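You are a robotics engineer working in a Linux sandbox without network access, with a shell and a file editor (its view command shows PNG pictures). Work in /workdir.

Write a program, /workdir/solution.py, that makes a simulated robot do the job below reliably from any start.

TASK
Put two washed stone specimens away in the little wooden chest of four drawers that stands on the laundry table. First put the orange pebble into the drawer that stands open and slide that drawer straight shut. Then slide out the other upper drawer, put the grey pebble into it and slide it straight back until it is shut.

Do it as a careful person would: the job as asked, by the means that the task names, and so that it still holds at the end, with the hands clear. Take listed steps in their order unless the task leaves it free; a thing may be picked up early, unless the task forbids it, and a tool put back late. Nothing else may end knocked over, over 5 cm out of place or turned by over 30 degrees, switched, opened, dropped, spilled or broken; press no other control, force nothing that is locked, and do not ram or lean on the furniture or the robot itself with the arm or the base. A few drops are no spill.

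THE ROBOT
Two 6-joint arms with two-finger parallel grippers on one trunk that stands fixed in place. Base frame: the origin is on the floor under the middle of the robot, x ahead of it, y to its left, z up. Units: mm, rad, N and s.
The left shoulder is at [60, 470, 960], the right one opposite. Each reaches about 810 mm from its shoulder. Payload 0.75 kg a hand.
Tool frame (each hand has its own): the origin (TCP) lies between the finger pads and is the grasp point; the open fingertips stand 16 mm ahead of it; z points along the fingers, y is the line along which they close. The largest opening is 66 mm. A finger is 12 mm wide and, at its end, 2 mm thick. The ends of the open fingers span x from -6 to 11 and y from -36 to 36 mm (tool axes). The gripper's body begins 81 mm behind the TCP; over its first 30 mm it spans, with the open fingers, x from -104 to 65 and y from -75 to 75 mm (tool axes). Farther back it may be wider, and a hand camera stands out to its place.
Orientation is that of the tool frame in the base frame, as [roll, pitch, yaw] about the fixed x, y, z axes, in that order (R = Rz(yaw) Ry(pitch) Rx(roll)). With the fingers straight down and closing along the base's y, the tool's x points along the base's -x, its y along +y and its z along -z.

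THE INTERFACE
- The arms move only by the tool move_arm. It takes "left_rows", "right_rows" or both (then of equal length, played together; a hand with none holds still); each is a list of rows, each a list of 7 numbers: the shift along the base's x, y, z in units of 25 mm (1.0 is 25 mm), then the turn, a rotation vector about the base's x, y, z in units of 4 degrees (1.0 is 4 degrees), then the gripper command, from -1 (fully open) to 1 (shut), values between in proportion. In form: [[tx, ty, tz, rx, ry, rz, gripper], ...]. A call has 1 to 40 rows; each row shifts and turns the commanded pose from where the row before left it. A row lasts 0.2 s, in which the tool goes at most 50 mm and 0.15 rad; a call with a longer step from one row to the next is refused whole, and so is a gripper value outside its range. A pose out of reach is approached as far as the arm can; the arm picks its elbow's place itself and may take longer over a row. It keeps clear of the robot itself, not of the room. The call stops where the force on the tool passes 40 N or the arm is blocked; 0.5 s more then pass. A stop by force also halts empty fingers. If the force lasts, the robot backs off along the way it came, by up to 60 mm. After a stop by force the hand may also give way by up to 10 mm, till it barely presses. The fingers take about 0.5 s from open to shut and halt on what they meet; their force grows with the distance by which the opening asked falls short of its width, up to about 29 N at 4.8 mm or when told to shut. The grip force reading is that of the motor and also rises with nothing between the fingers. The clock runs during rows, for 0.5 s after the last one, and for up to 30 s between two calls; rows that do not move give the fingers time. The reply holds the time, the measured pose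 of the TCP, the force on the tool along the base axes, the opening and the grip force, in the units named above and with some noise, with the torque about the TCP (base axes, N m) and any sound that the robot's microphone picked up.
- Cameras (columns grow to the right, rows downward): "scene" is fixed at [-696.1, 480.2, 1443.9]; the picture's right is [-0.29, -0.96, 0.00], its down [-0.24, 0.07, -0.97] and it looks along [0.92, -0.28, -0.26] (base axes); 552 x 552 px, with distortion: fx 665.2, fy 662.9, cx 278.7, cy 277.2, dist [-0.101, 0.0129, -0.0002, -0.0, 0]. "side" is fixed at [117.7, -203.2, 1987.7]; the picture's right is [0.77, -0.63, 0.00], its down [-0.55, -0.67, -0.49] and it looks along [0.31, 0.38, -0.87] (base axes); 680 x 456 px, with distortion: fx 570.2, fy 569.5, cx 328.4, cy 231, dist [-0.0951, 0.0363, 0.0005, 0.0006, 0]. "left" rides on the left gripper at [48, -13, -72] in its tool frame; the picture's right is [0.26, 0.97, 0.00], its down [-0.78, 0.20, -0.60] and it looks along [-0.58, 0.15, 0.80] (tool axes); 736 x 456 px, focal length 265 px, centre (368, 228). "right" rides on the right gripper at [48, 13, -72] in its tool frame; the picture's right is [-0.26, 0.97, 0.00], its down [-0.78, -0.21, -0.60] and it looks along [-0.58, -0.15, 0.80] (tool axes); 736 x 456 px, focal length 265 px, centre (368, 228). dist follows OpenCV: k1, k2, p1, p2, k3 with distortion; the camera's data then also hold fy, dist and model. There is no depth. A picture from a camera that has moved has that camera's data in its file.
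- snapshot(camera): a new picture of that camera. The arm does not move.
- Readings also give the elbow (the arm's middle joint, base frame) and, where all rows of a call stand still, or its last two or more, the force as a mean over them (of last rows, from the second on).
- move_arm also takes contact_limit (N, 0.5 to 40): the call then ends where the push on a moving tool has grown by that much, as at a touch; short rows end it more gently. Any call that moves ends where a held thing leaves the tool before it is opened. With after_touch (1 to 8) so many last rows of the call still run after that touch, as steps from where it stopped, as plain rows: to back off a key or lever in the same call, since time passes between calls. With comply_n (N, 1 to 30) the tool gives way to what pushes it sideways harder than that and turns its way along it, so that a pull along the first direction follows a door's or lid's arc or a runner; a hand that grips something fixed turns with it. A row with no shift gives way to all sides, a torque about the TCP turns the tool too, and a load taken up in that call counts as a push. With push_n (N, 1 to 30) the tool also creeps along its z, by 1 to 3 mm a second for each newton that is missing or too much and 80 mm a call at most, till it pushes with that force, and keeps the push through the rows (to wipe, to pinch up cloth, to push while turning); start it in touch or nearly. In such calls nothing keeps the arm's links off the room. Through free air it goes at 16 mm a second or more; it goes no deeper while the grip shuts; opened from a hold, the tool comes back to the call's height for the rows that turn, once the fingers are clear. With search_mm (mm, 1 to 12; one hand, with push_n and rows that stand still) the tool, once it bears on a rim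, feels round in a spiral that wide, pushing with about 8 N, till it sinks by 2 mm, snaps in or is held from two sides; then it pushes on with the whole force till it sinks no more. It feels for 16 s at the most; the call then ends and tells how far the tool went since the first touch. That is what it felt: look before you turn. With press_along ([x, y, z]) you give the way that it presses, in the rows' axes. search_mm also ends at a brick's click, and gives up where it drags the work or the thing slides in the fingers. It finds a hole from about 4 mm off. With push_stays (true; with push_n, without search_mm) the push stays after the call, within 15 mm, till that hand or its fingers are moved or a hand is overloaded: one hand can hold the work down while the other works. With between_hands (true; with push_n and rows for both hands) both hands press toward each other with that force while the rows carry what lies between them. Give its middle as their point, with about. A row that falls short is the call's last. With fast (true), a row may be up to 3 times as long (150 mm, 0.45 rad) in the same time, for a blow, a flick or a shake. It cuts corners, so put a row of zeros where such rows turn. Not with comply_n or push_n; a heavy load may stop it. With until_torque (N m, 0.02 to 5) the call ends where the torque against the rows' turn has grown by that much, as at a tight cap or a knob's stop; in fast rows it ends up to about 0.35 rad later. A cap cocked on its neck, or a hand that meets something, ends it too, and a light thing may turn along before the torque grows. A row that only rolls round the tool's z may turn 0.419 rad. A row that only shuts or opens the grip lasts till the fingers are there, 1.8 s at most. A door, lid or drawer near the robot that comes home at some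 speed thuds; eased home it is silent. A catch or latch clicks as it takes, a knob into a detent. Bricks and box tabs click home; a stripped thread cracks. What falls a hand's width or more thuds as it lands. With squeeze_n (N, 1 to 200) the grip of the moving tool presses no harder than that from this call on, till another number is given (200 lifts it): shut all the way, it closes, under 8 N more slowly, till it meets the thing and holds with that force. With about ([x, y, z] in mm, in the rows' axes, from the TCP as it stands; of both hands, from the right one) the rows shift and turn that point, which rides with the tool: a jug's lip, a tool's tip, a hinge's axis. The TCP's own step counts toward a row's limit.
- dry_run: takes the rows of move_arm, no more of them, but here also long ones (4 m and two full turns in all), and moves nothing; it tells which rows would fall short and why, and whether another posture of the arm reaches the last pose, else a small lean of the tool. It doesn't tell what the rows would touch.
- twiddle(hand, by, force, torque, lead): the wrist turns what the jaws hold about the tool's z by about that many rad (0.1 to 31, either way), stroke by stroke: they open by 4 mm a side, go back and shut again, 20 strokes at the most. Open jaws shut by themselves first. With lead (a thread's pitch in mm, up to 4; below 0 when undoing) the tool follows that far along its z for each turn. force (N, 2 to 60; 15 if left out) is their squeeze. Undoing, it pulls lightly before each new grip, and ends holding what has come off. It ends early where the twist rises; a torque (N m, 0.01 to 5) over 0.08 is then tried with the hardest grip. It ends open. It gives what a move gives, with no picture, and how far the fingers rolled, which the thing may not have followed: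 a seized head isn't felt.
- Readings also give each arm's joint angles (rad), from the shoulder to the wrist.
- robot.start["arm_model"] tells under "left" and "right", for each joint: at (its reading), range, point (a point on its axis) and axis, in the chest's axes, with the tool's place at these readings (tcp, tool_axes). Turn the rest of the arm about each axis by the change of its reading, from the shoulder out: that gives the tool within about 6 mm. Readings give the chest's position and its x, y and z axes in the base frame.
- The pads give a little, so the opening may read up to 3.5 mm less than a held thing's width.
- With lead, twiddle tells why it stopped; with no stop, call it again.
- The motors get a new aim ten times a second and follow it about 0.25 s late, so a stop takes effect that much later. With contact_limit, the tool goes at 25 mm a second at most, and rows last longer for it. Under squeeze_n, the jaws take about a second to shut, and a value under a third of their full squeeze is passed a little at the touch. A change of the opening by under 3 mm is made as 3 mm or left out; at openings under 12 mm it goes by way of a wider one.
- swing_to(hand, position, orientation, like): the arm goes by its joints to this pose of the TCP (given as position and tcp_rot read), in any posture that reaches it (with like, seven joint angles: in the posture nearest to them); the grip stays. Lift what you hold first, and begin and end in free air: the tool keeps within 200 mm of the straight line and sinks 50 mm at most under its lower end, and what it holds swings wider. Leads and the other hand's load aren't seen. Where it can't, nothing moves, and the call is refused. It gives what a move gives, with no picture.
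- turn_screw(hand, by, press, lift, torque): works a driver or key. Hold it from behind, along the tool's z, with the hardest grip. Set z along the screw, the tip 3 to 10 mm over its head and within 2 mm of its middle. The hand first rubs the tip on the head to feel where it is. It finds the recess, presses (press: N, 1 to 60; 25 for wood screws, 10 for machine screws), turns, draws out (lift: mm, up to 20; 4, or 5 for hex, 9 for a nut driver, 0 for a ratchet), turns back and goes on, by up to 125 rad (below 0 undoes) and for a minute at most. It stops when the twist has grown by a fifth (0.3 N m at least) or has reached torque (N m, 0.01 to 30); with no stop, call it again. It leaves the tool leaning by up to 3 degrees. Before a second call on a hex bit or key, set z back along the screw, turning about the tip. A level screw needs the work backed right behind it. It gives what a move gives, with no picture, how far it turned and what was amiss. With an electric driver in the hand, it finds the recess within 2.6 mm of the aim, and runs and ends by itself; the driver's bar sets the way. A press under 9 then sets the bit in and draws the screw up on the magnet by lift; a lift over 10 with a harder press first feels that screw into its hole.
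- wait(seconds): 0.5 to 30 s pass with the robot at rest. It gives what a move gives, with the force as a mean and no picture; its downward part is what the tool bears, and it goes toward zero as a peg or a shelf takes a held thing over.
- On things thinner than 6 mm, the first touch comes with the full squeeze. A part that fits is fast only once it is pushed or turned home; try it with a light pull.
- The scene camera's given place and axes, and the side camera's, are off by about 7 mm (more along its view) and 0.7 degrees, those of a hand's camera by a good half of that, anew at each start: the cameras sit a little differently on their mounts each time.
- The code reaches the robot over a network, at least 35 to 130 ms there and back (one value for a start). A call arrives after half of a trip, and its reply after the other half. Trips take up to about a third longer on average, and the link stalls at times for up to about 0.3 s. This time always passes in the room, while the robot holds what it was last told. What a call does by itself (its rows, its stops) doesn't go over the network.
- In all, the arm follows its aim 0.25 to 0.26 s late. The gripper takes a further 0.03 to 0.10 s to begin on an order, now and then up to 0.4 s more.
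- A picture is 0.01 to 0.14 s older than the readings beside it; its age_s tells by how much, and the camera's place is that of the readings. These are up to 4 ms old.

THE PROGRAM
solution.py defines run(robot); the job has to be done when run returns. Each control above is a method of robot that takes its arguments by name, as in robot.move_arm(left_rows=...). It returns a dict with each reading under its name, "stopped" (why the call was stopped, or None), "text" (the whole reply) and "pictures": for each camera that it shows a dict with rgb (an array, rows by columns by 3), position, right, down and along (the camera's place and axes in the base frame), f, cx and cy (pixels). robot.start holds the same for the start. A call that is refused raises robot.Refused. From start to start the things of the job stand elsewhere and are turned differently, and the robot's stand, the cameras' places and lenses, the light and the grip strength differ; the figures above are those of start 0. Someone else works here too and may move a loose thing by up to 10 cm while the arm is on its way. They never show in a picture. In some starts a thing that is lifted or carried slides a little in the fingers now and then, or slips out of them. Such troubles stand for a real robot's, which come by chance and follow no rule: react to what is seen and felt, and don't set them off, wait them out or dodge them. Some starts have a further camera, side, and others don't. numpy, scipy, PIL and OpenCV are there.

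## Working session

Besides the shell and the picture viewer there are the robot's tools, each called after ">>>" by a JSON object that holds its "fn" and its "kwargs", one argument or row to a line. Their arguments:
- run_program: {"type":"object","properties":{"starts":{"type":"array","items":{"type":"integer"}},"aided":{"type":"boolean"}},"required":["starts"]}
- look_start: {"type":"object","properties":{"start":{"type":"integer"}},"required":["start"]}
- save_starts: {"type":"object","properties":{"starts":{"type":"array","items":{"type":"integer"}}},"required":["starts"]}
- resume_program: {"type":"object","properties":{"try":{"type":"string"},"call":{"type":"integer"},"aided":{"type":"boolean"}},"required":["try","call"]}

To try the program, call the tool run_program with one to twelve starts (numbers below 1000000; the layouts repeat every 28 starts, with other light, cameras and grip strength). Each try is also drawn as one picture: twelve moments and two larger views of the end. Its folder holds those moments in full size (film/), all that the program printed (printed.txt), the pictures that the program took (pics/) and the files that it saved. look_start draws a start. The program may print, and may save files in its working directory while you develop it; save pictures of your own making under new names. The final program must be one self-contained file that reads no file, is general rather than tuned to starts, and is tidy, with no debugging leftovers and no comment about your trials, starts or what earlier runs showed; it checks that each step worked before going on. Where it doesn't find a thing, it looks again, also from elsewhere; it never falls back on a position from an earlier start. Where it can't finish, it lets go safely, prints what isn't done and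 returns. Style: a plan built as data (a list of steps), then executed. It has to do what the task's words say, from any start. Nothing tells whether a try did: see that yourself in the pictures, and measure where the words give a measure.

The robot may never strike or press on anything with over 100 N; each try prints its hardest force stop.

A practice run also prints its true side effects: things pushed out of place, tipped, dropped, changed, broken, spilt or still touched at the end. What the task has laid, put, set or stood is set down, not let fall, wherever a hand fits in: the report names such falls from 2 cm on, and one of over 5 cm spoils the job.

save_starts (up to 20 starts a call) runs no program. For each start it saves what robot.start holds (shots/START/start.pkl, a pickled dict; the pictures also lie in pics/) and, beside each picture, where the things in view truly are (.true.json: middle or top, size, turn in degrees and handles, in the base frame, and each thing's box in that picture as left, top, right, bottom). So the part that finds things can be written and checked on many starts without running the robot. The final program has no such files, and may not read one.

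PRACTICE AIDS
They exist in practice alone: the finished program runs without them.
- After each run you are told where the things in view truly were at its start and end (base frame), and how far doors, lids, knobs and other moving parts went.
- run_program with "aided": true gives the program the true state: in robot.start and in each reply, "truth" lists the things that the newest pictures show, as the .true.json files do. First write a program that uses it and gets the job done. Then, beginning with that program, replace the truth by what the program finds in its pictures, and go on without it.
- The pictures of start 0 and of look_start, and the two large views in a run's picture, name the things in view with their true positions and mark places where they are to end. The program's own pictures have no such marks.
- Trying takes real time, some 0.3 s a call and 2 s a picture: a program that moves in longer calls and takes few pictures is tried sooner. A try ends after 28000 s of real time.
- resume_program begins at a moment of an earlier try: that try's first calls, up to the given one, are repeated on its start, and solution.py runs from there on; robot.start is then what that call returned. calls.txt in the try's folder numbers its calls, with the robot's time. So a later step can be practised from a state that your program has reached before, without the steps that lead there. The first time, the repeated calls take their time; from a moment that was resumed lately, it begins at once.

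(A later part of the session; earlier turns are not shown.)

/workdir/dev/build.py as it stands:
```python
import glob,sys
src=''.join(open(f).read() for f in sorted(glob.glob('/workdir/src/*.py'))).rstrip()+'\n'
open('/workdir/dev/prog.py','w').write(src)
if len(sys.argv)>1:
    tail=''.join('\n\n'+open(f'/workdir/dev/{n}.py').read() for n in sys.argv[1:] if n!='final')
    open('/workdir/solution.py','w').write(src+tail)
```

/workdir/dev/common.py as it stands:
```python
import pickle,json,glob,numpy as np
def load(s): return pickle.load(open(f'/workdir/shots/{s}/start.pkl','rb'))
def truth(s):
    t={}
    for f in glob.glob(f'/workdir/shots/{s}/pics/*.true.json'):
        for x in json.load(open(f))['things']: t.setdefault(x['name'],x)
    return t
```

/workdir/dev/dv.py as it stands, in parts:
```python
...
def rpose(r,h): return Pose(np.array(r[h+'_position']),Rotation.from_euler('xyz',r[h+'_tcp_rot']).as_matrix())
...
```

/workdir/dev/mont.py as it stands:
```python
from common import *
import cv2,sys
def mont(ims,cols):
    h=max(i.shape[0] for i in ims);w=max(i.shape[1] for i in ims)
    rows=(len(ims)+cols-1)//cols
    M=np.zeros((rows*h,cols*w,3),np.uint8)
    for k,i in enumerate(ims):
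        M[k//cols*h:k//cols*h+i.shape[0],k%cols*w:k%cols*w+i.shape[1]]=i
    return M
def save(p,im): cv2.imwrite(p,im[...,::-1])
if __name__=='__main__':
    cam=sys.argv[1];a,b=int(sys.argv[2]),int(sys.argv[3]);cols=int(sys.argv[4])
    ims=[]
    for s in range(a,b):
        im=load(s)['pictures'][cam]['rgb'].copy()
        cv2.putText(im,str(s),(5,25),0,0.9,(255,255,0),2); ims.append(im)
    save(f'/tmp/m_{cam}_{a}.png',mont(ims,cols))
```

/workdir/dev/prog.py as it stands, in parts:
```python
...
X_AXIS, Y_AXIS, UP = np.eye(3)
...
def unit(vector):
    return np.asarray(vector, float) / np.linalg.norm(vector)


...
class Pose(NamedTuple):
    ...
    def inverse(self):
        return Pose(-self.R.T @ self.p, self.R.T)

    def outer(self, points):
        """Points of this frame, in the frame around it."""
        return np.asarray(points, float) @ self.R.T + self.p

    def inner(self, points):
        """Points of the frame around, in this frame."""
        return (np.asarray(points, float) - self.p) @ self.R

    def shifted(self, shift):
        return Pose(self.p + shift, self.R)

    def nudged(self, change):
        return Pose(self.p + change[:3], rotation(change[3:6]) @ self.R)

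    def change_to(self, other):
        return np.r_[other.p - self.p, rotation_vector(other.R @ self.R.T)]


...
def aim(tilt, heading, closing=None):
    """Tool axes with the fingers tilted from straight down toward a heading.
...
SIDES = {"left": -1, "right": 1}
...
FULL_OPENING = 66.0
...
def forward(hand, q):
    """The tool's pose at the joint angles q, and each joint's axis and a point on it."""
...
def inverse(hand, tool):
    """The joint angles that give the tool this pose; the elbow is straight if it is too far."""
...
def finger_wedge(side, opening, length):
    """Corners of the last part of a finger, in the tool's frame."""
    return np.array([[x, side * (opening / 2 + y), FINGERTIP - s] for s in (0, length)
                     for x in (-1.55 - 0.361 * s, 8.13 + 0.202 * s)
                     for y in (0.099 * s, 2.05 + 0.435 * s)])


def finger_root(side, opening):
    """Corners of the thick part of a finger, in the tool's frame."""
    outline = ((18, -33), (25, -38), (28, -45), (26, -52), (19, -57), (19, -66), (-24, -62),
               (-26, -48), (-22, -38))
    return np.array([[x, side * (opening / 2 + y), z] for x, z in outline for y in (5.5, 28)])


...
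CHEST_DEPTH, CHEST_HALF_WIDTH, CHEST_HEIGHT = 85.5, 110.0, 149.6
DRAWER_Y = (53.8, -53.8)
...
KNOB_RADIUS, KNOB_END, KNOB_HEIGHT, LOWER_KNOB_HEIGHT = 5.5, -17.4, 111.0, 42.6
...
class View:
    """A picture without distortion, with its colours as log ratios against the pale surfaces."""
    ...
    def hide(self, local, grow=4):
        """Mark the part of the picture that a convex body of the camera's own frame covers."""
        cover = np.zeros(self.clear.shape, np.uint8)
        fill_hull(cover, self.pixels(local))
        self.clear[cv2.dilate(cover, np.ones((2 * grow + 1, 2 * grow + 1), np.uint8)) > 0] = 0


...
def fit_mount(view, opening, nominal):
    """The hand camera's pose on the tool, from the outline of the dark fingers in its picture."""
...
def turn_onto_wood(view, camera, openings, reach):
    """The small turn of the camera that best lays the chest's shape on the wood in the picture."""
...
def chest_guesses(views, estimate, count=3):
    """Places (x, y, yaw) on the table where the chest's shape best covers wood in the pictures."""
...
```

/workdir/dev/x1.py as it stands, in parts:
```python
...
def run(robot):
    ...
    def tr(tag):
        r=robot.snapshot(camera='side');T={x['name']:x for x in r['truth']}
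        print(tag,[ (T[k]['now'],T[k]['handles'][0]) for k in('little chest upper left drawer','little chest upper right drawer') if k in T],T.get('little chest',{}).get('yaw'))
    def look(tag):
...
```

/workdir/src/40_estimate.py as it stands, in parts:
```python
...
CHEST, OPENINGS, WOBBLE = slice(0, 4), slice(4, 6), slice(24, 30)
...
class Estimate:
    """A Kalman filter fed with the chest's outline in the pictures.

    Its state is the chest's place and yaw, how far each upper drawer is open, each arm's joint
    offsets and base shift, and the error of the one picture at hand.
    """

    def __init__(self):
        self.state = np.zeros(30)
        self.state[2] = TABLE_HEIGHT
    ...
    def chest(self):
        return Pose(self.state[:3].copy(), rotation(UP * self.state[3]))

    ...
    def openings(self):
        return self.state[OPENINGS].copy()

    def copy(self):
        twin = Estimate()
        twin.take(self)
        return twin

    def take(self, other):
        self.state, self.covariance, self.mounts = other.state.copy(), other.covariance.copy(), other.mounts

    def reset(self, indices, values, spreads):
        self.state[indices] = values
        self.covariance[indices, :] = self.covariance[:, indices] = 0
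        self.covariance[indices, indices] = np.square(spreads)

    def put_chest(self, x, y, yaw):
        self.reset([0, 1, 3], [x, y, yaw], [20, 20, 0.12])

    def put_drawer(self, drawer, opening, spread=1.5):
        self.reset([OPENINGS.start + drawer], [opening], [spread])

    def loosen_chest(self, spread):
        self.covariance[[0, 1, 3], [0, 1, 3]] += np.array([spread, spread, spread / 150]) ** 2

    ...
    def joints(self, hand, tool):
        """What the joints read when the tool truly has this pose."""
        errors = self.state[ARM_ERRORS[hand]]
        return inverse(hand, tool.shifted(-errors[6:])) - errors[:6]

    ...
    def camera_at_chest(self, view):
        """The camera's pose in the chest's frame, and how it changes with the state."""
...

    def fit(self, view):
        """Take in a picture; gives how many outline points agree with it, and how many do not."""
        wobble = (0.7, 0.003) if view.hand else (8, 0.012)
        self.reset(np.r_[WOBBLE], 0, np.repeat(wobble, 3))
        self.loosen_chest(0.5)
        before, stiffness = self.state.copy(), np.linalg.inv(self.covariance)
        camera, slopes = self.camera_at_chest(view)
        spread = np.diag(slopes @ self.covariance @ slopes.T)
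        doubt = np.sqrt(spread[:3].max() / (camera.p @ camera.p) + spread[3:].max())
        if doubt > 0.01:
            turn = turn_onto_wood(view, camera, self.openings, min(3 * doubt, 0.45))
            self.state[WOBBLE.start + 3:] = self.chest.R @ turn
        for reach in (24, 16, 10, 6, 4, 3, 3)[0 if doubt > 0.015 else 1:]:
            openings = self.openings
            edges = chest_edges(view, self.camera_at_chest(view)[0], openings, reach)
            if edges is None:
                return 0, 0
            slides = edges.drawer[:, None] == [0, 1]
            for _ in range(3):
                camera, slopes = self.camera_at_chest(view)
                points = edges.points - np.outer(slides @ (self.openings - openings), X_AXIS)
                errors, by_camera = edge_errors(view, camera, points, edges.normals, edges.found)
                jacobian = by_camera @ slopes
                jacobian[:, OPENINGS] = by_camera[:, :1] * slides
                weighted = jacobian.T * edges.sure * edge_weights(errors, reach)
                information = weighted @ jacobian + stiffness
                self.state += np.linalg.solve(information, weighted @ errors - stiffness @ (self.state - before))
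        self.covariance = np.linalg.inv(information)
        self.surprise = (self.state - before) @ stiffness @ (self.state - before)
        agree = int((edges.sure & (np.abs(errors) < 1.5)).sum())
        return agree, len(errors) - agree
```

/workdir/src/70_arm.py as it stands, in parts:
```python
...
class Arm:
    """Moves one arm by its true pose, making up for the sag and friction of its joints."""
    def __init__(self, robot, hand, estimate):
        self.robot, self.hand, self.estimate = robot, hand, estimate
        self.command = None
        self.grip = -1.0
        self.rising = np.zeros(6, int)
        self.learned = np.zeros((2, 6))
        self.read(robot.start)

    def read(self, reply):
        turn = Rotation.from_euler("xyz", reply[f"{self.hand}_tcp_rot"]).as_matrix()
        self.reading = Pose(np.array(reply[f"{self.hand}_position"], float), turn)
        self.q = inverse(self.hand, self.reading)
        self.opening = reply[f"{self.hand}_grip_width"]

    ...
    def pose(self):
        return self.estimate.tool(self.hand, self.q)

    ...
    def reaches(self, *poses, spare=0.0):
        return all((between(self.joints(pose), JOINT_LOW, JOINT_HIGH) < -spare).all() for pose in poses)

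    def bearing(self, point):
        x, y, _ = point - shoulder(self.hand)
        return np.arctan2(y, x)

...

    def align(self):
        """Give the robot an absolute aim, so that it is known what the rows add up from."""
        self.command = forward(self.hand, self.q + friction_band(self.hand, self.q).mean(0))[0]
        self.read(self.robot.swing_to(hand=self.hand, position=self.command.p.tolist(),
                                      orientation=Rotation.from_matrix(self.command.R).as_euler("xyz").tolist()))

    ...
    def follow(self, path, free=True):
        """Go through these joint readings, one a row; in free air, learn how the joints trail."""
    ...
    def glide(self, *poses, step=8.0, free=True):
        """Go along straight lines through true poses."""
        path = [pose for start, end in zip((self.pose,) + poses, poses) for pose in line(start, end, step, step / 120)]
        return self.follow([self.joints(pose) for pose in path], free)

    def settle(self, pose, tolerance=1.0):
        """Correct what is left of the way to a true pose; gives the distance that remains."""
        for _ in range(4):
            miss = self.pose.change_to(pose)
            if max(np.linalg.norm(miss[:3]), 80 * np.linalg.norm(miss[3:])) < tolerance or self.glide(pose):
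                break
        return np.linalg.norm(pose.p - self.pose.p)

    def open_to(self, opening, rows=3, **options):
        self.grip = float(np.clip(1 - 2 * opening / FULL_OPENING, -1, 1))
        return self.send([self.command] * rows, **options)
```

```bash
cd /workdir; python3 - <<'E'
p='/workdir/src/40_estimate.py';s=open(p).read()
a=s.index("    def fit(self, view):");b=s.index("            openings = self.openings\n")
s=s[:a]+'''    def absorb(self, view):
        """Take in a picture if the chest in it can be matched well; tells whether it could."""
        trials = [self.copy(), self.copy()]
        counts = [trial.fit(view, search) for trial, search in zip(trials, (False, True))]
        best = int(np.argmax([agree - differ for agree, differ in counts]))
        agree, differ = counts[best]
        if agree < 60 or agree < 1.5 * differ:
            return False
        self.take(trials[best])
        return True

    def fit(self, view, search):
        """Update by a picture; gives how many outline points then agree with it, and how many do not."""
        wobble = (0.7, 0.003) if view.hand else (8, 0.012)
        self.reset(np.r_[WOBBLE], 0, np.repeat(wobble, 3))
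        self.loosen_chest(0.5)
        before, stiffness = self.state.copy(), np.linalg.inv(self.covariance)
        if search:
            camera, slopes = self.camera_at_chest(view)
            spread = np.diag(slopes @ self.covariance @ slopes.T)
            doubt = np.sqrt(spread[:3].max() / (camera.p @ camera.p) + spread[3:].max())
            turn = turn_onto_wood(view, camera, self.openings, min(0.04 + 4 * doubt, 0.45))
            self.state[WOBBLE.start + 3:] = self.chest.R @ turn
        for reach in (24, 24, 16, 10, 6, 4, 3, 3)[0 if search else 2:]:
'''+s[b:]
s=s.replace("        self.surprise = (self.state - before) @ stiffness @ (self.state - before)\n","")
open(p,'w').write(s)

p='/workdir/src/70_arm.py';s=open(p).read()
s=s.replace('''        self.read(robot.start)
''','''        self.read(robot.start)
        self.nominal_mount = self.reading.inverse() @ View(robot.start["pictures"][hand]).camera
        self.mount_match = 0.0
        self.estimate.mounts[hand] = self.nominal_mount
''')
s=s.replace('''    def align(self):''','''    def view(self, picture=None):
        """A picture of the hand's camera, with the fingers marked as hiding what is behind them."""
        view = View(picture or self.robot.snapshot(camera=self.hand)["pictures"][self.hand])
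        view.hand, view.q = self.hand, inverse(self.hand, view.camera @ self.nominal_mount.inverse())
        if self.mount_match < 0.9 and self.opening > FULL_OPENING - 1:
            mount, match = fit_mount(view, self.opening, self.nominal_mount)
            if match > max(self.mount_match, 0.6):
                self.estimate.mounts[self.hand], self.mount_match = mount, match
        for side in (1, -1):
            for part in (finger_wedge(side, self.opening, 56), finger_root(side, self.opening)):
                view.hide(self.estimate.mounts[self.hand].inner(part))
        return view

    def align(self):''')
s=s.replace('''    def settle(self''','''    def sweep(self, *stations):
        """Go by the joints through these joint readings, starting and ending gently."""
        path = []
        for start, end in zip((self.q,) + stations, stations):
            span = np.linalg.norm(forward(self.hand, end)[0].p - forward(self.hand, start)[0].p)
            count = int(max(np.abs(end - start).max() / 0.085, span / 28)) + 2
            path += [start + (end - start) * (1 - np.cos(np.pi * (i + 1) / count)) / 2 for i in range(count)]
        return self.follow(path)

    def settle(self''')
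open(p,'w').write(s)
E
cat > dev/log.py <<'E'
import pickle as _pk, time as _tm, traceback as _tb
class _Proxy:
    def __init__(s,r): s._r=r;s.start=r.start;s.Refused=r.Refused;s.log=[];s.last=r.start
    def __getattr__(s,n):
        def f(**k):
            try: out=getattr(s._r,n)(**k)
            except s._r.Refused as e: s.log.append((n,k,('refused',str(e))));print('REFUSED',n,e);raise
            s.log.append((n,k,dict(out)))
            if n!='snapshot': s.last=out
            if out.get('stopped'): print('  STOP call',len(s.log),out['stopped'][:150])
            return out
        return f
_run=run
def run(robot):
    p=_Proxy(robot);t=_tm.time()
    try: _run(p)
    finally:
        _pk.dump((dict(robot.start),p.log),open('log.pkl','wb'));print('real %.0f s'%(_tm.time()-t))
E
cat > dev/x2.py <<'E'
def run(robot):
    np.set_printoptions(suppress=True,precision=1,linewidth=200)
    E=Estimate();st=robot.start
    arms={h:Arm(robot,h,E) for h in SIDES}
    V=[arms[c].view(p) if c in SIDES else View(p) for c,p in st['pictures'].items()]
    E.put_chest(*chest_guesses(V,E)[0]);E.put_drawer(1,55)
    A=arms['left'];B=arms['right']
    def tr():
        r=robot.snapshot(camera='side');T={x['name']:x for x in r['truth']}
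        return ' '.join(f"{T[k]['now']}@{T[k]['handles'][0][0]+T[k]['now']:.0f},{T[k]['handles'][0][1]:.0f}" for k in('little chest upper left drawer','little chest upper right drawer') if k in T)
    def look(A,tag):
        ok=E.absorb(A.view())
        if not ok: print(tag,'NO LOCK')
        return ok
    def vp(A,target,tilt,head,dist,closing=None):
        for dt,dd in product(np.radians([0,5,10,15,20,25,30]),(0,50,100)):
            R=aim(tilt+dt,head,closing);P=Pose(target-R@(unit([-.2,-.05*SIDES[A.hand],1])*(dist+dd)+E.mounts[A.hand].p),R)
            if A.reaches(P): return P
    def travel(A,P): A.sweep(A.joints(P))
    def cal(A):
        T=lambda:E.chest.outer([10,0,80]);b=A.bearing(T())
        for i,(t,k,d) in enumerate(((.6,.9,320),(.85,.5,250),(.45,.7,260))):
            travel(A,vp(A,T(),t,b*k,d));look(A,f'cal{i}')
    A.align();cal(A)
    def knob(dr,o):
        for a,bb in sorted(product(np.radians([0,-15,-30,-45,-60]),np.radians([35,45])),key=lambda x:abs(x[0])):
            z=np.array([np.cos(bb),np.sin(bb)*np.sin(a),-np.sin(bb)*np.cos(a)]);y=np.array([0,np.cos(a),np.sin(a)]);R=np.c_[np.cross(y,z),y,z]
            f=lambda o:E.chest@Pose(np.array([-10-o,DRAWER_Y[dr],KNOB_HEIGHT])-R@[3.3,0,12.6],R)
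            if A.reaches(f(-3),f(85),spare=.05): return f(o)
    def force(h='left'): return np.array(robot.wait(seconds=.5)[h+'_ft_force'])
    def grab(dr):
        o=E.openings[dr];A.open_to(34,rows=1)
        travel(A,knob(dr,o+55).shifted(15*UP));look(A,'pre');A.glide(knob(dr,o+25));look(A,'pre2');o=E.openings[dr]
        A.glide(knob(dr,o),step=5);A.settle(knob(dr,o));A.open_to(0,rows=5);return o
    def stroke(dr,a,b,tag,lift=0,n=3,shift=0):
        for x in np.linspace(a,b,n+1)[1:]:
            Q=knob(dr,x).shifted(lift*UP+shift*X_AXIS);A.glide(Q,step=4,free=False);f=force();print(tag,f'{x:.0f}','lag',A.pose.change_to(Q)[:3],'F',f,tr() if not shift else '')
    def leave(dr,o):
        A.open_to(34);A.glide(A.pose.shifted(-35*X_AXIS));A.glide(A.pose.shifted([-50,15,50]),step=15)
        T={x['name']:x for x in robot.snapshot(camera='side')['truth']}
        for d,k in enumerate(('little chest upper left drawer','little chest upper right drawer')):
            if k in T: E.put_drawer(d,T[k]['now'])
        E.loosen_chest(12);look(A,'after')
    # free-air reference
    A.open_to(34,rows=1);travel(A,knob(1,70).shifted(-62*X_AXIS));stroke(1,55,0,'airpush',shift=-62);stroke(1,0,55,'airpull',shift=-62)
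    grab(1);stroke(1,55,20,'push',n=2);stroke(1,20,40,'pull',n=2);stroke(1,40,-4,'push');stroke(1,-4,16,'pull0',n=2);stroke(1,16,-4,'push',n=2);leave(1,0)
    grab(0);stroke(0,0,12,'L pull',n=2);stroke(0,12,24,'L down',lift=-6,n=2);stroke(0,24,0,'L back',n=1);leave(0,0)
    travel(A,Pose(np.array([330,330,1150.]),aim(.5,-.3)))
    B.align();B.glide(B.pose.shifted([-60,0,70]),step=20);q=B.q.copy();q[0]=.75;B.sweep(q);cal(B)
    spot=E.chest.outer([35,-55,CHEST_HEIGHT]);b=B.bearing(spot)
    for t in np.radians(np.arange(30,80,5)):
        R=aim(t,b);P=Pose(spot-R@[8,0,16],R)
        if B.reaches(P,P.shifted(25*UP),spare=.02): break
    print('hold tilt',np.degrees(t));B.open_to(30,rows=1);travel(B,P.shifted([-20,-20,40]));B.glide(P.shifted(10*UP));print('F air',force('right'))
    B.glide(P.shifted(-8*UP),step=3,free=False);print('hold lag',B.pose.change_to(P)[:3],force('right'),tr())
    o=grab(0);stroke(0,o,57,'held pull');leave(0,55);B.glide(P.shifted([-10,-10,30]));travel(B,Pose(np.array([300,-200,1200.]),aim(.4,.8)))
    tgt=E.chest.outer([-25,DRAWER_Y[0],120]);b=A.bearing(tgt)
    travel(A,Pose(tgt+[-50,20,120],aim(.6,b)));A.open_to(66,1)
    for i,(t,cl) in enumerate(((.4,0),(.4,-.8),(.5,-1.5),(.5,-2.4))):
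        R=aim(t,b,b+np.pi/2+cl);P=Pose(tgt+[-15,0,80],R)
        if A.reaches(P): travel(A,P);look(A,f'top{i}')
    travel(A,Pose(tgt+[-50,20,120],aim(.6,b)));travel(A,knob(0,130).shifted(60*UP))
    o=grab(0);stroke(0,o,-4,'L push');leave(0,0)
E
python3 dev/build.py x2 log
```

```text
(no output)
```

>>> {"fn": "run_program", "kwargs": {
  "starts": [0,29,3],
  "aided": true
}}

```text
start 0: the program ran to its end; ended at 228 s after 169 calls; force stops 0; side effects: none; picture: runs/008_start0/film.png
truly, at the start (base frame, mm): agate pebble middle [370.0, 155.0, 910.0], turned 155.0 degrees; upper right drawer of the little chest top [553.0, 66.0, 980.0], turned -90.0 degrees; little chest upper right drawer middle [552.0, 66.0, 1001.0], slid to 55.0 (shut 0.0, open 55.0); little chest upper left drawer middle [607.0, 173.0, 1001.0], slid to 0.0 (shut 0.0, open 55.0); granite pebble middle [395.0, 313.0, 915.0], turned -36.0 degrees; upper left drawer of the little chest top [608.0, 173.0, 980.0], turned -90.0 degrees; spray bottle trigger middle [350.0, -403.0, 1125.0], turned to -0.0 degrees (shut 0.0, open 20.0); spray bottle middle [350.0, -440.0, 1035.0], turned -90.0 degrees; iron heat dial middle [650.0, -315.0, 979.0], turned to 0.0 degrees (shut 0.0, open 270.0); fuse box cover middle [330.0, 634.0, 1357.0], turned to -0.0 degrees (shut 0.0, open 100.0); iron middle [650.0, -300.0, 976.0], turned -90.0 degrees; little chest middle [613.0, 120.0, 975.0], turned -90.0 degrees; fuse box main breaker middle [214.0, 650.0, 1381.0], turned to 28.0 degrees (shut -28.0, open 28.0); fuse box sockets breaker middle [258.0, 655.0, 1379.0], turned to 28.0 degrees (shut -28.0, open 28.0)
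truly, at the end (base frame, mm): agate pebble middle [370.0, 155.0, 910.0], turned 155.0 degrees; upper right drawer of the little chest top [565.0, 67.0, 980.0], turned -87.0 degrees; little chest upper right drawer middle [564.0, 67.0, 1001.0], slid to 0.0 (shut 0.0, open 55.0); little chest upper left drawer middle [556.0, 174.0, 1001.0], slid to 1.7 (shut 0.0, open 55.0); granite pebble middle [395.0, 313.0, 915.0], turned -36.0 degrees; upper left drawer of the little chest top [557.0, 174.0, 980.0], turned -87.0 degrees; little chest middle [566.0, 121.0, 975.0], turned -87.0 degrees; little chest lower left drawer middle [558.0, 174.0, 933.0], slid to 0.0 (shut 0.0, open 55.0); spray bottle trigger middle [350.0, -403.0, 1125.0], turned to -0.0 degrees (shut 0.0, open 20.0); little chest lower right drawer middle [564.0, 67.0, 933.0], slid to 0.0 (shut 0.0, open 55.0); mussel shell middle [489.0, -28.0, 910.0], turned -90.0 degrees; laundry table left drawer middle [416.0, 332.0, 798.0], slid to 0.0 (shut 0.0, open 270.0); spray bottle middle [350.0, -440.0, 1035.0], turned -90.0 degrees; laundry table right drawer middle [416.0, -173.0, 798.0], slid to 0.0 (shut 0.0, open 270.0); iron heat dial middle [650.0, -315.0, 979.0], turned to 0.0 degrees (shut 0.0, open 270.0)
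truly, parts that move: little chest upper right drawer slides from 0 (shut) to 55 (open) mm: 55 at the start, -0 to 55 on the way, 0 at the end; little chest upper left drawer slides from 0 (shut) to 55 (open) mm: 0 at the start, 0 to 2.6 on the way, 1.7 at the end; spray bottle trigger turns from 0 (shut) to 20 (open) degrees: -0 at the start, -0 to -0 on the way, -0 at the end; iron heat dial turns from 0 (shut) to 270 (open) degrees: 0 at the start, 0 to 0 on the way, 0 at the end; fuse box cover turns from 0 (shut) to 100 (open) degrees: -0 at the start, -0 to -0 on the way, -0 at the end; fuse box main breaker turns from -28 (shut) to 28 (open) degrees: 28 at the start, 28 to 28 on the way, 28 at the end; fuse box sockets breaker turns from -28 (shut) to 28 (open) degrees: 28 at the start, 28 to 28 on the way, 28 at the end; little chest lower left drawer slides from 0 (shut) to 55 (open) mm: 0 at the start, 0 to 0 on the way, 0 at the end
airpush 37 lag [1.4 0.  1.3] F [-9.8 13.2 -1.5] 
airpush 18 lag [1.1 0.4 1.3] F [-10.2  15.6  -1.7] 
airpush 0 lag [1.5 0.4 0.8] F [-11.2  14.6  -2.5] 
airpull 18 lag [0.1 0.2 1.7] F [ 10.4 -17.4   0.1] 
airpull 37 lag [-0.  -0.   1.3] F [  9.6 -14.6  -0.7] 
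airpull 55 lag [-0.1  0.7  0.9] F [  9.6 -17.3  -0.9] 
push 38 lag [2.1 0.7 0.3] F [-14.3  15.6  -0.1] 0.0@560,172 40.3@560,65
push 20 lag [1.9 0.3 0.2] F [-14.3  15.6   0.4] 0.0@560,172 22.6@561,65
pull 30 lag [-1.5  0.3  0.2] F [ 17.2 -19.4   0.8] 0.0@560,173 29.7@560,65
pull 40 lag [-1.3  0.1  0.5] F [ 15.  -17.7  -0.8] 0.0@559,173 39.3@560,65
push 25 lag [2.5 1.1 0.4] F [-15.5  17.    0.4] 0.0@559,172 28.4@560,65
push 11 lag [2.7 1.1 0.2] F [-14.7  16.2  -0.8] 0.0@559,172 13.9@560,65
push -4 lag [ 2.4  1.5 -0.1] F [-17.2  17.    0.3] 0.0@560,171 -0.0@561,64
pull0 6 lag [-1.1  1.2  0.2] F [ 17.  -21.5   0.2] 0.0@559,172 5.6@560,64
pull0 16 lag [-0.4  0.8 -0. ] F [ 16.9 -19.4   0.5] 0.0@559,172 16.1@560,65
push 6 lag [2.4 0.8 0.1] F [-14.6  17.2   0.1] 0.0@559,172 8.1@559,65
push -4 lag [3.1 1.6 0.1] F [-17.3  17.8  -1.2] 0.0@560,171 -0.0@561,64
L pull 6 lag [-1.2 -0.9  0.9] F [ 16.2 -14.3  -0.3] 0.1@555,172 0.0@557,65
L pull 12 lag [-2.7 -2.   0.8] F [ 16.6 -12.6  -1.3] 0.2@551,172 -0.0@554,66
L down 18 lag [-3.1 -2.4 -4.8] F [ 16.7 -12.7   1.6] 0.6@546,173 0.0@549,66
L down 24 lag [-4.4 -3.6 -5. ] F [ 14.9 -10.9  -0.1] 1.1@541,174 0.0@545,67
L back 0 lag [ 0.7 -0.3 -0. ] F [-15.8  12.9  -0.5] 0.6@561,171 -0.0@560,64
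hold tilt 70.0
F air [-20.9 -19.1  -5.2]
hold lag [-0.2  1.8 -2.5] [22.8 22.5  5.1] 0.6@560,171 0.0@559,64
held pull 19 lag [-0.6 -2.  -0.4] F [ 13.9 -11.2  -0.7] 1.3@541,172 0.0@545,65
held pull 38 lag [-1.1 -3.2 -0.3] F [ 16.5 -12.6   0.2] 2.3@525,173 0.0@530,66
held pull 57 lag [-2.5 -2.7 -0.2] F [ 14.6 -11.6   0.2] 2.5@508,173 0.0@514,66
after NO LOCK
top0 NO LOCK
L push -1 lag [0.5 0.3 0.7] F [-11.1   8.6   0.8] 2.1@508,172 0.0@515,65
L push -2 lag [0.5 1.  0.6] F [-14.4  11.5  -2. ] 1.9@510,171 0.0@516,65
L push -4 lag [ 0.6  1.3 -0.2] F [-13.4  11.1  -2.5] 1.7@512,171 0.0@518,64
real 703 s

start 29: the program ran to its end; ended at 222 s after 169 calls; force stops 0; side effects: none; picture: runs/008_start29/film.png
truly, at the start (base frame, mm): agate pebble middle [369.0, 18.0, 910.0], turned -86.0 degrees; upper right drawer of the little chest top [553.0, 16.0, 980.0], turned -90.0 degrees; little chest upper right drawer middle [552.0, 16.0, 1001.0], slid to 55.0 (shut 0.0, open 55.0); little chest upper left drawer middle [607.0, 123.0, 1001.0], slid to 0.0 (shut 0.0, open 55.0); granite pebble middle [358.0, 186.0, 915.0], turned -103.0 degrees; upper left drawer of the little chest top [608.0, 123.0, 980.0], turned -90.0 degrees; spray bottle trigger middle [350.0, -453.0, 1125.0], turned to -0.0 degrees (shut 0.0, open 20.0); spray bottle middle [350.0, -490.0, 1035.0], turned -90.0 degrees; fuse box cover middle [330.0, 584.0, 1357.0], turned to -0.0 degrees (shut 0.0, open 100.0); fuse box sockets breaker middle [258.0, 605.0, 1379.0], turned to 28.0 degrees (shut -28.0, open 28.0); fuse box lights breaker middle [240.0, 605.0, 1379.0], turned to 28.0 degrees (shut -28.0, open 28.0); fuse box main breaker middle [214.0, 600.0, 1381.0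], turned to 28.0 degrees (shut -28.0, open 28.0); fuse box oven breaker middle [420.0, 605.0, 1379.0], turned to 28.0 degrees (shut -28.0, open 28.0); iron heat dial middle [650.0, -365.0, 979.0], turned to 0.0 degrees (shut 0.0, open 270.0); laundry table left drawer middle [416.0, 282.0, 798.0], slid to 0.0 (shut 0.0, open 270.0); iron middle [650.0, -350.0, 976.0], turned -90.0 degrees
truly, at the end (base frame, mm): agate pebble middle [369.0, 18.0, 910.0], turned -86.0 degrees; upper right drawer of the little chest top [571.0, 13.0, 980.0], turned -89.0 degrees; little chest upper right drawer middle [570.0, 13.0, 1001.0], slid to 0.0 (shut 0.0, open 55.0); little chest upper left drawer middle [567.0, 120.0, 1001.0], slid to 0.9 (shut 0.0, open 55.0); granite pebble middle [358.0, 186.0, 915.0], turned -103.0 degrees; upper left drawer of the little chest top [568.0, 120.0, 980.0], turned -89.0 degrees; little chest middle [574.0, 67.0, 975.0], turned -89.0 degrees; little chest lower left drawer middle [568.0, 120.0, 933.0], slid to 0.0 (shut 0.0, open 55.0); little chest lower right drawer middle [570.0, 13.0, 933.0], slid to 0.0 (shut 0.0, open 55.0); spray bottle trigger middle [350.0, -453.0, 1125.0], turned to -0.0 degrees (shut 0.0, open 20.0); laundry table left drawer middle [416.0, 282.0, 798.0], slid to 0.0 (shut 0.0, open 270.0); mussel shell middle [489.0, -146.0, 910.0], turned -90.0 degrees; spray bottle middle [350.0, -490.0, 1035.0], turned -90.0 degrees; laundry table right drawer middle [416.0, -223.0, 798.0], slid to 0.0 (shut 0.0, open 270.0)
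truly, parts that move: little chest upper right drawer slides from 0 (shut) to 55 (open) mm: 55 at the start, -0 to 55 on the way, 0 at the end; little chest upper left drawer slides from 0 (shut) to 55 (open) mm: 0 at the start, 0 to 8.4 on the way, 0.9 at the end; spray bottle trigger turns from 0 (shut) to 20 (open) degrees: -0 at the start, -0 to -0 on the way, -0 at the end; fuse box cover turns from 0 (shut) to 100 (open) degrees: -0 at the start, -0 to -0 on the way, -0 at the end; fuse box sockets breaker turns from -28 (shut) to 28 (open) degrees: 28 at the start, 28 to 28 on the way, 28 at the end; fuse box lights breaker turns from -28 (shut) to 28 (open) degrees: 28 at the start, 28 to 28 on the way, 28 at the end; fuse box main breaker turns from -28 (shut) to 28 (open) degrees: 28 at the start, 28 to 28 on the way, 28 at the end; fuse box oven breaker turns from -28 (shut) to 28 (open) degrees: 28 at the start, 28 to 28 on the way, 28 at the end
airpush 37 lag [0.5 1.  2. ] F [-7.9 12.3 -0.8] 
airpush 18 lag [ 1.  -0.4  1.4] F [-9.2 15.2 -2.3] 
airpush 0 lag [ 0.3 -0.8  1.4] F [-10.8  17.2  -2.2] 
airpull 18 lag [-0.9 -0.3  1.3] F [ 13.2 -19.2  -0.3] 
airpull 37 lag [-0.  -0.1  2.5] F [ 11.1 -19.6   0.1] 
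airpull 55 lag [0.  0.9 1.9] F [  8.7 -15.4  -2.9] 
push 38 lag [2.7 2.1 0.5] F [-15.1  20.6   0.5] 0.0@560,121 41.3@561,14
push 20 lag [4.  2.1 0.5] F [-16.4  18.4  -0.2] -0.0@561,121 25.5@562,13
pull 30 lag [-0.4 -0.   0.5] F [ 17.7 -25.2   1.2] 0.0@558,123 26.1@557,16
pull 40 lag [-1.3 -0.7  0.5] F [ 16.9 -25.5  -0.6] -0.0@557,123 34.2@556,16
push 25 lag [3.9 2.3 0.5] F [-16.1  20.6  -0.2] 0.0@558,120 27.1@558,13
push 11 lag [4.3 2.8 0.4] F [-17.4  23.   -0.3] 0.0@558,120 12.9@559,13
push -4 lag [4.1 3.6 0.4] F [-19.3  22.7  -0.4] 0.0@559,119 -0.0@560,12
pull0 6 lag [0.5 0.7 0.4] F [ 19.  -26.9   1.6] 0.0@556,122 0.4@554,15
pull0 16 lag [-0.9  0.7  0.5] F [ 18.8 -27.1   0.7] 0.0@556,122 8.9@554,15
push 6 lag [3.1 2.6 0.5] F [-17.8  21.7  -0.2] 0.0@556,120 4.6@557,13
push -4 lag [5.4 3.8 0.6] F [-19.7  23.2   0.1] 0.0@558,118 -0.0@559,11
L pull 6 lag [-1.6 -1.7  0.2] F [ 15.9 -14.8  -0.5] 0.1@554,120 0.0@555,13
L pull 12 lag [-2.4 -3.   0.1] F [ 16.2 -14.2  -0.6] 0.3@549,122 0.0@551,15
L down 18 lag [-3.9 -3.5 -5.8] F [ 16.1 -15.3   1.7] 2.0@547,122 0.0@549,15
L down 24 lag [-4.1 -3.5 -5.7] F [ 15.6 -13.7  -0.1] 7.8@547,122 0.0@549,15
L back 0 lag [ 1.1  1.5 -0.2] F [-15.3  13.2  -0.1] 6.6@565,117 -0.0@564,10
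hold tilt 59.99999999999999
F air [-21.9 -17.5  -7.1]
hold lag [ 0.1  1.8 -2.5] [23.  18.2  7.1] 6.4@563,117 0.0@563,10
held pull 23 lag [-3.3 -1.9  0.3] F [ 16.5 -13.9  -0.4] 6.7@551,118 0.0@552,12
held pull 40 lag [-3.9 -2.6  0.1] F [ 15.7 -13.7  -0.1] 7.3@534,119 0.0@537,13
held pull 57 lag [-4.  -2.2  0.2] F [ 15.1 -16.5   0.1] 8.3@519,119 0.0@521,12
after NO LOCK
top2 NO LOCK
L push 4 lag [ 2.4  0.6 -0. ] F [-12.8  12.6  -1.3] 7.8@521,119 0.0@523,12
L push 0 lag [ 2.5  0.8 -0.1] F [-13.8  13.1  -1.2] 3.9@521,119 0.0@523,12
L push -4 lag [3.6 0.7 0.1] F [-13.3  11.   -0.4] 1.0@521,119 0.0@523,12
real 747 s

start 3: the program ran to its end; ended at 226 s after 166 calls; force stops 0; side effects: none; picture: runs/008_start3/film.png
truly, at the start (base frame, mm): agate pebble middle [387.0, 4.0, 910.0], turned 30.0 degrees; upper right drawer of the little chest top [553.0, 66.0, 980.0], turned -90.0 degrees; little chest upper right drawer middle [552.0, 66.0, 1001.0], slid to 55.0 (shut 0.0, open 55.0); little chest upper left drawer middle [607.0, 173.0, 1001.0], slid to 0.0 (shut 0.0, open 55.0); granite pebble middle [362.0, 232.0, 915.0], turned -103.0 degrees; upper left drawer of the little chest top [608.0, 173.0, 980.0], turned -90.0 degrees; spray bottle trigger middle [350.0, -403.0, 1125.0], turned to -0.0 degrees (shut 0.0, open 20.0); spray bottle middle [350.0, -440.0, 1035.0], turned -90.0 degrees; fuse box cover middle [330.0, 634.0, 1357.0], turned to -0.0 degrees (shut 0.0, open 100.0); fuse box sockets breaker middle [258.0, 655.0, 1379.0], turned to 28.0 degrees (shut -28.0, open 28.0); fuse box lights breaker middle [240.0, 655.0, 1379.0], turned to 28.0 degrees (shut -28.0, open 28.0); fuse box main breaker middle [214.0, 650.0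, 1381.0], turned to 28.0 degrees (shut -28.0, open 28.0); mussel shell middle [372.0, -128.0, 910.0], turned -90.0 degrees; iron middle [650.0, -300.0, 976.0], turned -90.0 degrees
truly, at the end (base frame, mm): agate pebble middle [387.0, 4.0, 910.0], turned 30.0 degrees; upper right drawer of the little chest top [561.0, 65.0, 980.0], turned -87.0 degrees; little chest upper right drawer middle [560.0, 65.0, 1001.0], slid to 0.0 (shut 0.0, open 55.0); little chest upper left drawer middle [555.0, 172.0, 1001.0], slid to 0.3 (shut 0.0, open 55.0); granite pebble middle [362.0, 232.0, 915.0], turned -103.0 degrees; upper left drawer of the little chest top [555.0, 172.0, 980.0], turned -87.0 degrees; little chest middle [563.0, 119.0, 975.0], turned -87.0 degrees; little chest lower left drawer middle [555.0, 172.0, 933.0], slid to 0.0 (shut 0.0, open 55.0); spray bottle trigger middle [350.0, -403.0, 1125.0], turned to -0.0 degrees (shut 0.0, open 20.0); little chest lower right drawer middle [560.0, 65.0, 933.0], slid to 0.0 (shut 0.0, open 55.0); mussel shell middle [372.0, -128.0, 910.0], turned -90.0 degrees; spray bottle middle [350.0, -440.0, 1035.0], turned -90.0 degrees; iron heat dial middle [650.0, -315.0, 979.0], turned to 0.0 degrees (shut 0.0, open 270.0)
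truly, parts that move: little chest upper right drawer slides from 0 (shut) to 55 (open) mm: 55 at the start, -0 to 55 on the way, 0 at the end; little chest upper left drawer slides from 0 (shut) to 55 (open) mm: 0 at the start, 0 to 0.8 on the way, 0.3 at the end; spray bottle trigger turns from 0 (shut) to 20 (open) degrees: -0 at the start, -0 to -0 on the way, -0 at the end; fuse box cover turns from 0 (shut) to 100 (open) degrees: -0 at the start, -0 to -0 on the way, -0 at the end; fuse box sockets breaker turns from -28 (shut) to 28 (open) degrees: 28 at the start, 28 to 28 on the way, 28 at the end; fuse box lights breaker turns from -28 (shut) to 28 (open) degrees: 28 at the start, 28 to 28 on the way, 28 at the end; fuse box main breaker turns from -28 (shut) to 28 (open) degrees: 28 at the start, 28 to 28 on the way, 28 at the end; little chest lower left drawer slides from 0 (shut) to 55 (open) mm: 0 at the start, 0 to 0 on the way, 0 at the end
airpush 37 lag [-0.8  0.9  0.2] F [-9.3 13.1 -1.8] 
airpush 18 lag [-0.4  0.3  0.5] F [-9.8 14.5 -0.9] 
airpush 0 lag [-0.3  0.5  0.9] F [-10.7  13.   -2. ] 
airpull 18 lag [-0.1 -0.   0.3] F [ 11.1 -16.5  -1.2] 
airpull 37 lag [-0.  -0.   1.6] F [ 11.2 -16.3  -1.9] 
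airpull 55 lag [-0.3 -0.2  1.1] F [  9.9 -16.   -0.9] 
push 38 lag [3.4 2.8 0.6] F [-15.1  14.5   0.7] 0.0@562,171 44.5@564,63
push 20 lag [3.5 3.7 0.5] F [-16.9  15.1   0.5] 0.0@563,169 28.6@565,62
pull 30 lag [-0.8  0.7  0.3] F [ 11.3 -12.3  -1. ] 0.0@560,172 28.5@558,65
pull 40 lag [-2.2 -1.6  0.8] F [ 16.5 -18.7   0.4] 0.0@554,174 30.1@552,67
push 25 lag [3.4 2.8 0.7] F [-15.3  16.7  -0.1] 0.0@557,170 26.9@558,63
push 11 lag [3.9 4.3 0.5] F [-15.2  13.7   0.5] 0.0@560,169 15.9@562,61
push -4 lag [4.9 5.3 0.5] F [-17.2  14.3   0.1] 0.0@562,167 4.7@564,60
pull0 6 lag [-0.3  1.5  0.6] F [ 17.2 -20.6   0.2] 0.0@560,171 4.5@558,64
pull0 16 lag [-2.  -0.8  0.7] F [ 18.3 -19.5  -0.2] 0.0@552,173 4.8@550,67
push 6 lag [2.5 2.9 0.5] F [-10.3   7.3   0.3] 0.0@554,170 3.8@555,63
push -4 lag [3.8 4.5 0.7] F [-17.5  16.3   0.4] 0.0@559,168 -0.0@560,61
L pull 6 lag [-1.7 -0.9  0.5] F [ 16.1 -12.3  -1.2] 0.1@555,169 0.0@557,62
L pull 12 lag [-2.7 -1.7  0.5] F [ 16.7 -11.7  -1.5] 0.2@550,170 0.0@553,63
L down 18 lag [-3.2 -2.9 -5.5] F [ 15.8 -12.6   1.2] 0.3@544,171 0.0@548,64
L down 24 lag [-3.9 -3.5 -5.3] F [ 17.4 -10.6   0.1] 0.4@539,171 0.0@543,64
L back 0 lag [0.9 0.2 0.7] F [-15.4  11.2   0.4] -0.0@559,168 0.0@559,61
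hold tilt 70.0
F air [-21.5 -21.4  -5. ]
hold lag [ 0.4  0.3 -2.4] [25.3 24.9  4.8] 0.0@559,168 0.0@559,61
held pull 19 lag [-3.5 -2.4  0.9] F [ 17.5 -11.7  -0.4] 0.3@543,170 0.0@546,63
held pull 38 lag [-3.  -3.8  0.7] F [ 15.3 -11.    0.2] 0.6@525,171 0.0@528,64
held pull 57 lag [-3.5 -3.8  0.8] F [ 14.8 -11.7  -0.3] 0.8@506,171 0.0@511,64
after NO LOCK
top0 NO LOCK
top1 NO LOCK
L push -2 lag [ 0.2 -0.3  0.3] F [-9.7 10.1  0.1] 0.6@507,171 0.0@511,64
L push -3 lag [0.3 0.2 0.1] F [-12.4  12.4  -0.2] 0.5@506,170 0.0@512,63
L push -4 lag [0.4 0.7 0.1] F [-12.7  11.7   0.1] 0.4@507,170 0.0@513,63
real 738 s
```

```bash
cd /workdir
cat >> dev/dv.py <<'E'
def commands(run):
    """yield (hand, qc, q, reply, kwargs) for every motion call"""
    st,L=pickle.load(open(f'/workdir/runs/{run}/log.pkl','rb'));cmd={}
    for n,k,r in L:
        if n=='swing_to': cmd[k['hand']]=Pose(np.array(k['position']),Rotation.from_euler('xyz',k['orientation']).as_matrix())
        if n=='move_arm':
            for h in SIDES:
                if h+'_rows' in k:
                    for row in k[h+'_rows']: cmd[h]=cmd[h].nudged(np.r_[np.array(row[:3])*25,np.radians(row[3:6])*4])
                    yield h,inverse(h,cmd[h]),inverse(h,rpose(r,h)),r,k
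E
cat > /tmp/a.py <<'E'
import sys; sys.path.insert(0,'dev')
from dv import *
np.set_printoptions(precision=2)
for s in(0,29,3):
  for hand in SIDES:
    D=[];prev=None
    for h,qc,q,r,k in commands(f'008_start{s}'):
        if h!=hand: continue
        T,A,P=forward(h,q);tau=np.cross(A,T.p-P)@np.array(r[h+'_ft_force'])/1000+A@np.array(r[h+'_torque'])
        lev=np.cross(A,T.p-100*T.R[:,2]-P)[:,2]/1000;lev[3:]=np.cross(A,T.p-P)[3:,2]/2000
        D.append((qc-q,tau,lev))
    e,t,l=map(np.array,zip(*D));out=[]
    if len(e)<20: continue
    for j in range(6):
        X=np.c_[t[:,j],np.ones(len(e)),l[:,j]];c=np.linalg.lstsq(X,e[:,j],rcond=None)[0];out.append(f'kp {-1/c[0]:.0f} c {c[1]*1e3:.1f} g {c[2]*1e3:.1f} sd {np.std(e[:,j]-X@c)*1e3:.1f}/{np.std(e[:,j])*1e3:.1f}')
    print(s,hand,len(e),' | '.join(out))
E
python3 /tmp/a.py
```

```text
0 left 77 kp -597 c -0.8 g 0.0 sd 4.0/5.0 | kp 143 c -13.4 g 7.3 sd 16.5/19.3 | kp 450 c 54.5 g 184.7 sd 5.0/10.1 | kp -1106 c 0.6 g 55.8 sd 4.8/5.0 | kp 2856 c -3.1 g -58.3 sd 4.7/4.9 | kp -50 c -2.6 g 0.0 sd 5.6/5.7
29 left 79 kp -714 c -1.2 g 0.0 sd 4.4/5.4 | kp 105 c 5.3 g 50.8 sd 15.5/21.6 | kp 528 c 11.7 g 39.7 sd 6.3/9.2 | kp -2948 c 1.8 g 149.0 sd 4.4/5.3 | kp -14150 c 1.0 g 190.0 sd 3.7/4.5 | kp -63 c 1.1 g -0.0 sd 6.6/6.7
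3 left 74 kp -601 c 0.2 g 0.0 sd 4.8/5.6 | kp 160 c -11.8 g 17.4 sd 17.2/19.4 | kp 546 c -6.0 g 5.2 sd 5.0/9.0 | kp 50052 c 2.0 g 80.8 sd 4.0/4.4 | kp 1584 c 0.8 g 20.5 sd 5.6/6.0 | kp 84 c -3.6 g 0.0 sd 6.1/6.1
```

```bash
cd /workdir; cat > /tmp/a.py <<'E'
import sys; sys.path.insert(0,'dev')
from dv import *
np.set_printoptions(precision=1,formatter={'float':lambda x:f'{x:6.1f}'})
prev=None
for i,(h,qc,q,r,k) in enumerate(commands('008_start29')):
    if h!='left': continue
    T,A,P=forward(h,q);tau=np.cross(A,T.p-P)@np.array(r[h+'_ft_force'])/1000+A@np.array(r[h+'_torque'])
    if 5<=i<48: print(i,''.join('+' if x>.002 else '-' if x<-.002 else '0' for x in q-prev),'e',(qc-q)*1e3,'tau',' '.join(f'{x:5.2f}' for x in tau),r['left_grip_width'])
    prev=q
E
python3 /tmp/a.py
```

```text
5 -+-+-- e [  -3.6   -4.8  -15.6   -2.4    4.1   -2.0] tau -1.79 -0.26  2.79  0.55  2.76 -0.00 34.0
6 -+-+-- e [  -4.8   -2.8  -17.8    0.9    3.9  -10.7] tau -3.45  0.02  4.01  0.60  3.76 -0.02 34.0
7 -+-+-- e [  -2.4   -2.4  -16.9   -4.1   -2.2   -4.6] tau -2.79  0.79  4.52  0.74  4.39 -0.05 34.0
8 +-+-++ e [   4.5  -52.8    6.3   -9.4    0.4    6.7] tau  3.09  1.53 -3.74 -0.42 -4.77  0.04 34.0
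9 +-+-++ e [   3.2  -51.4    2.0   -8.4    1.9    3.9] tau  3.21  1.17 -4.06 -0.57 -4.71  0.05 34.0
10 +-+-++ e [   2.0  -54.4   10.4   -9.7   -2.5    7.6] tau  3.48  1.68 -3.62 -0.42 -4.58  0.03 34.0
11 00+-0+ e [   1.2  -52.9    8.4   -7.2   -3.4    4.6] tau  2.22  2.80 -1.57  0.05 -3.23  0.01 34.0
12 -0-++- e [  -3.1  -52.2   -6.5   -4.3    0.5   -2.3] tau  0.95  4.87  2.66  1.24 -0.55  0.01 34.0
13 -+-+-- e [  -0.9   -9.8   -4.3   -5.7   -4.5    4.6] tau -3.15 -0.50  3.84  0.52  4.25 -0.02 34.0
14 -+-+-- e [  -1.2   -7.0   -7.9   -8.2   -4.4    7.4] tau -2.46  0.39  4.12  0.68  4.33 -0.01 34.0
15 0000-+ e [  -0.6   -6.8   -8.4   -8.9   -0.5    4.1] tau -1.20 -1.51  1.67  0.32  2.74  0.04 11.1
16 -+-++- e [  -7.3   -8.0   -8.1   -5.4   -1.0   -6.4] tau -2.62 -2.47  2.99  0.15  4.61  0.01 11.1
17 -+-++- e [  -9.3   -3.5  -16.0   -3.3   -0.3  -12.3] tau -1.92 -1.54  3.14  0.26  4.93  0.04 11.1
18 +-+--+ e [   4.0  -55.7    3.9   -8.0   -2.3    4.7] tau  3.89  0.94 -4.53 -0.40 -5.62 -0.00 11.1
19 +-+-0+ e [   5.8  -56.1    5.8   -8.9   -3.2    9.4] tau  3.68  1.39 -4.49 -0.53 -5.68 -0.06 11.1
20 -+-++- e [  -9.8   -7.7   -7.9   -4.5   -5.7   -2.7] tau -2.85 -1.45  3.32  0.26  4.72  0.02 11.1
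21 -+-++- e [ -10.2   -4.2  -14.6   -3.3   -0.4   -5.5] tau -3.10 -2.68  2.48 -0.19  4.93  0.04 11.1
22 -+-++- e [ -10.5   -7.8   -7.8   -4.5   -2.0   -5.5] tau -2.08 -1.96  2.72 -0.01  5.27  0.07 11.1
23 +-+--+ e [   2.3  -60.8   13.0  -12.9  -10.0   13.0] tau  4.85  0.69 -4.43  0.05 -6.37 -0.01 11.1
24 +-+--+ e [   3.3  -64.3   18.0   -8.8   -9.1   12.1] tau  4.48  0.94 -4.56 -0.25 -6.34 -0.08 11.1
25 -+-++- e [  -8.4   -9.9   -3.8   -5.7   -4.4   -1.3] tau -2.55 -2.44  2.66 -0.07  5.01 -0.04 11.1
26 -+-++- e [ -11.9   -2.1  -18.3   -5.0    0.8  -11.6] tau -3.19 -2.38  2.34 -0.27  5.02  0.08 11.1
27 -+-++- e [  -9.5  -10.1   -4.6   -9.1   -3.7   -4.8] tau -2.81  1.28  4.43  0.47  5.27  0.00 34.0
28 +-+--+ e [   3.4  -62.7   19.8  -12.4  -14.1    9.2] tau  4.52  0.59 -4.46 -0.28 -5.51  0.03 34.0
29 +-+-++ e [   2.8  -45.5   -1.9  -10.9    2.0    6.2] tau  2.67  1.12 -4.04 -0.54 -5.02  0.01 34.0
30 0-+0-0 e [   2.3  -42.9   -6.1  -11.1    5.4    4.9] tau  3.05  1.15 -3.74 -0.33 -4.74  0.03 34.0
31 --+--+ e [  -4.0  -45.4    3.9  -10.4   -4.7    1.5] tau  3.51  1.05 -4.06 -0.61 -3.29  0.03 34.0
32 -+-0-- e [  -5.1   -5.7  -11.3   -2.4   -4.5   -6.1] tau -1.54 -0.22  3.54  0.67  2.75 -0.05 34.0
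33 -+-+-- e [  -4.9   -6.0  -12.9    0.7   -4.1  -10.3] tau -1.81 -0.19  3.76  0.63  3.14 -0.03 34.0
34 00-000 e [  -4.8   -7.9   -9.9    1.2   -4.7   -8.9] tau -1.89 -1.45  3.14  0.48  2.70 -0.05 11.1
35 +-+0++ e [   5.8  -50.5    6.7  -11.2   -0.2    5.7] tau  1.60  1.46 -4.27 -0.82 -3.83  0.07 11.1
36 +-+-++ e [   7.7  -49.7    5.6   -8.0   -1.0    0.4] tau  0.65  1.38 -4.23 -0.89 -3.55  0.11 11.1
37 +-+--+ e [  10.6  -43.5   12.5  -10.0   -8.3   11.3] tau  1.19  1.26 -4.23 -0.87 -3.01  0.08 11.1
38 +-+-0+ e [  11.0  -42.1    9.0   -5.1   -3.9    4.2] tau  1.47  1.14 -4.35 -1.10 -3.00  0.02 11.1
39 -+-+0- e [  -6.8   -5.4  -10.7   -5.9   -4.0    2.3] tau -1.45 -1.80  3.44  0.56  3.15 -0.06 11.1
40 -00+0- e [  -4.5   -5.2  -10.3   -9.4   -3.7    8.6] tau -0.99 -0.44  3.57  0.68  2.89 -0.03 34.0
41 +-+-++ e [   2.6  -48.0    9.4  -14.7   -4.3    9.3] tau  1.99  1.89 -3.59 -0.58 -3.52  0.06 34.0
42 +-+++- e [   5.2  -40.8    3.8  -12.0    4.1    3.4] tau  2.22  1.88 -3.43 -0.66 -3.54 -0.02 34.0
43 --+++- e [  -6.4  -22.3    0.3    1.9   -2.5   -7.9] tau  0.78  0.44 -2.65  0.21 -2.36  0.06 34.0
```

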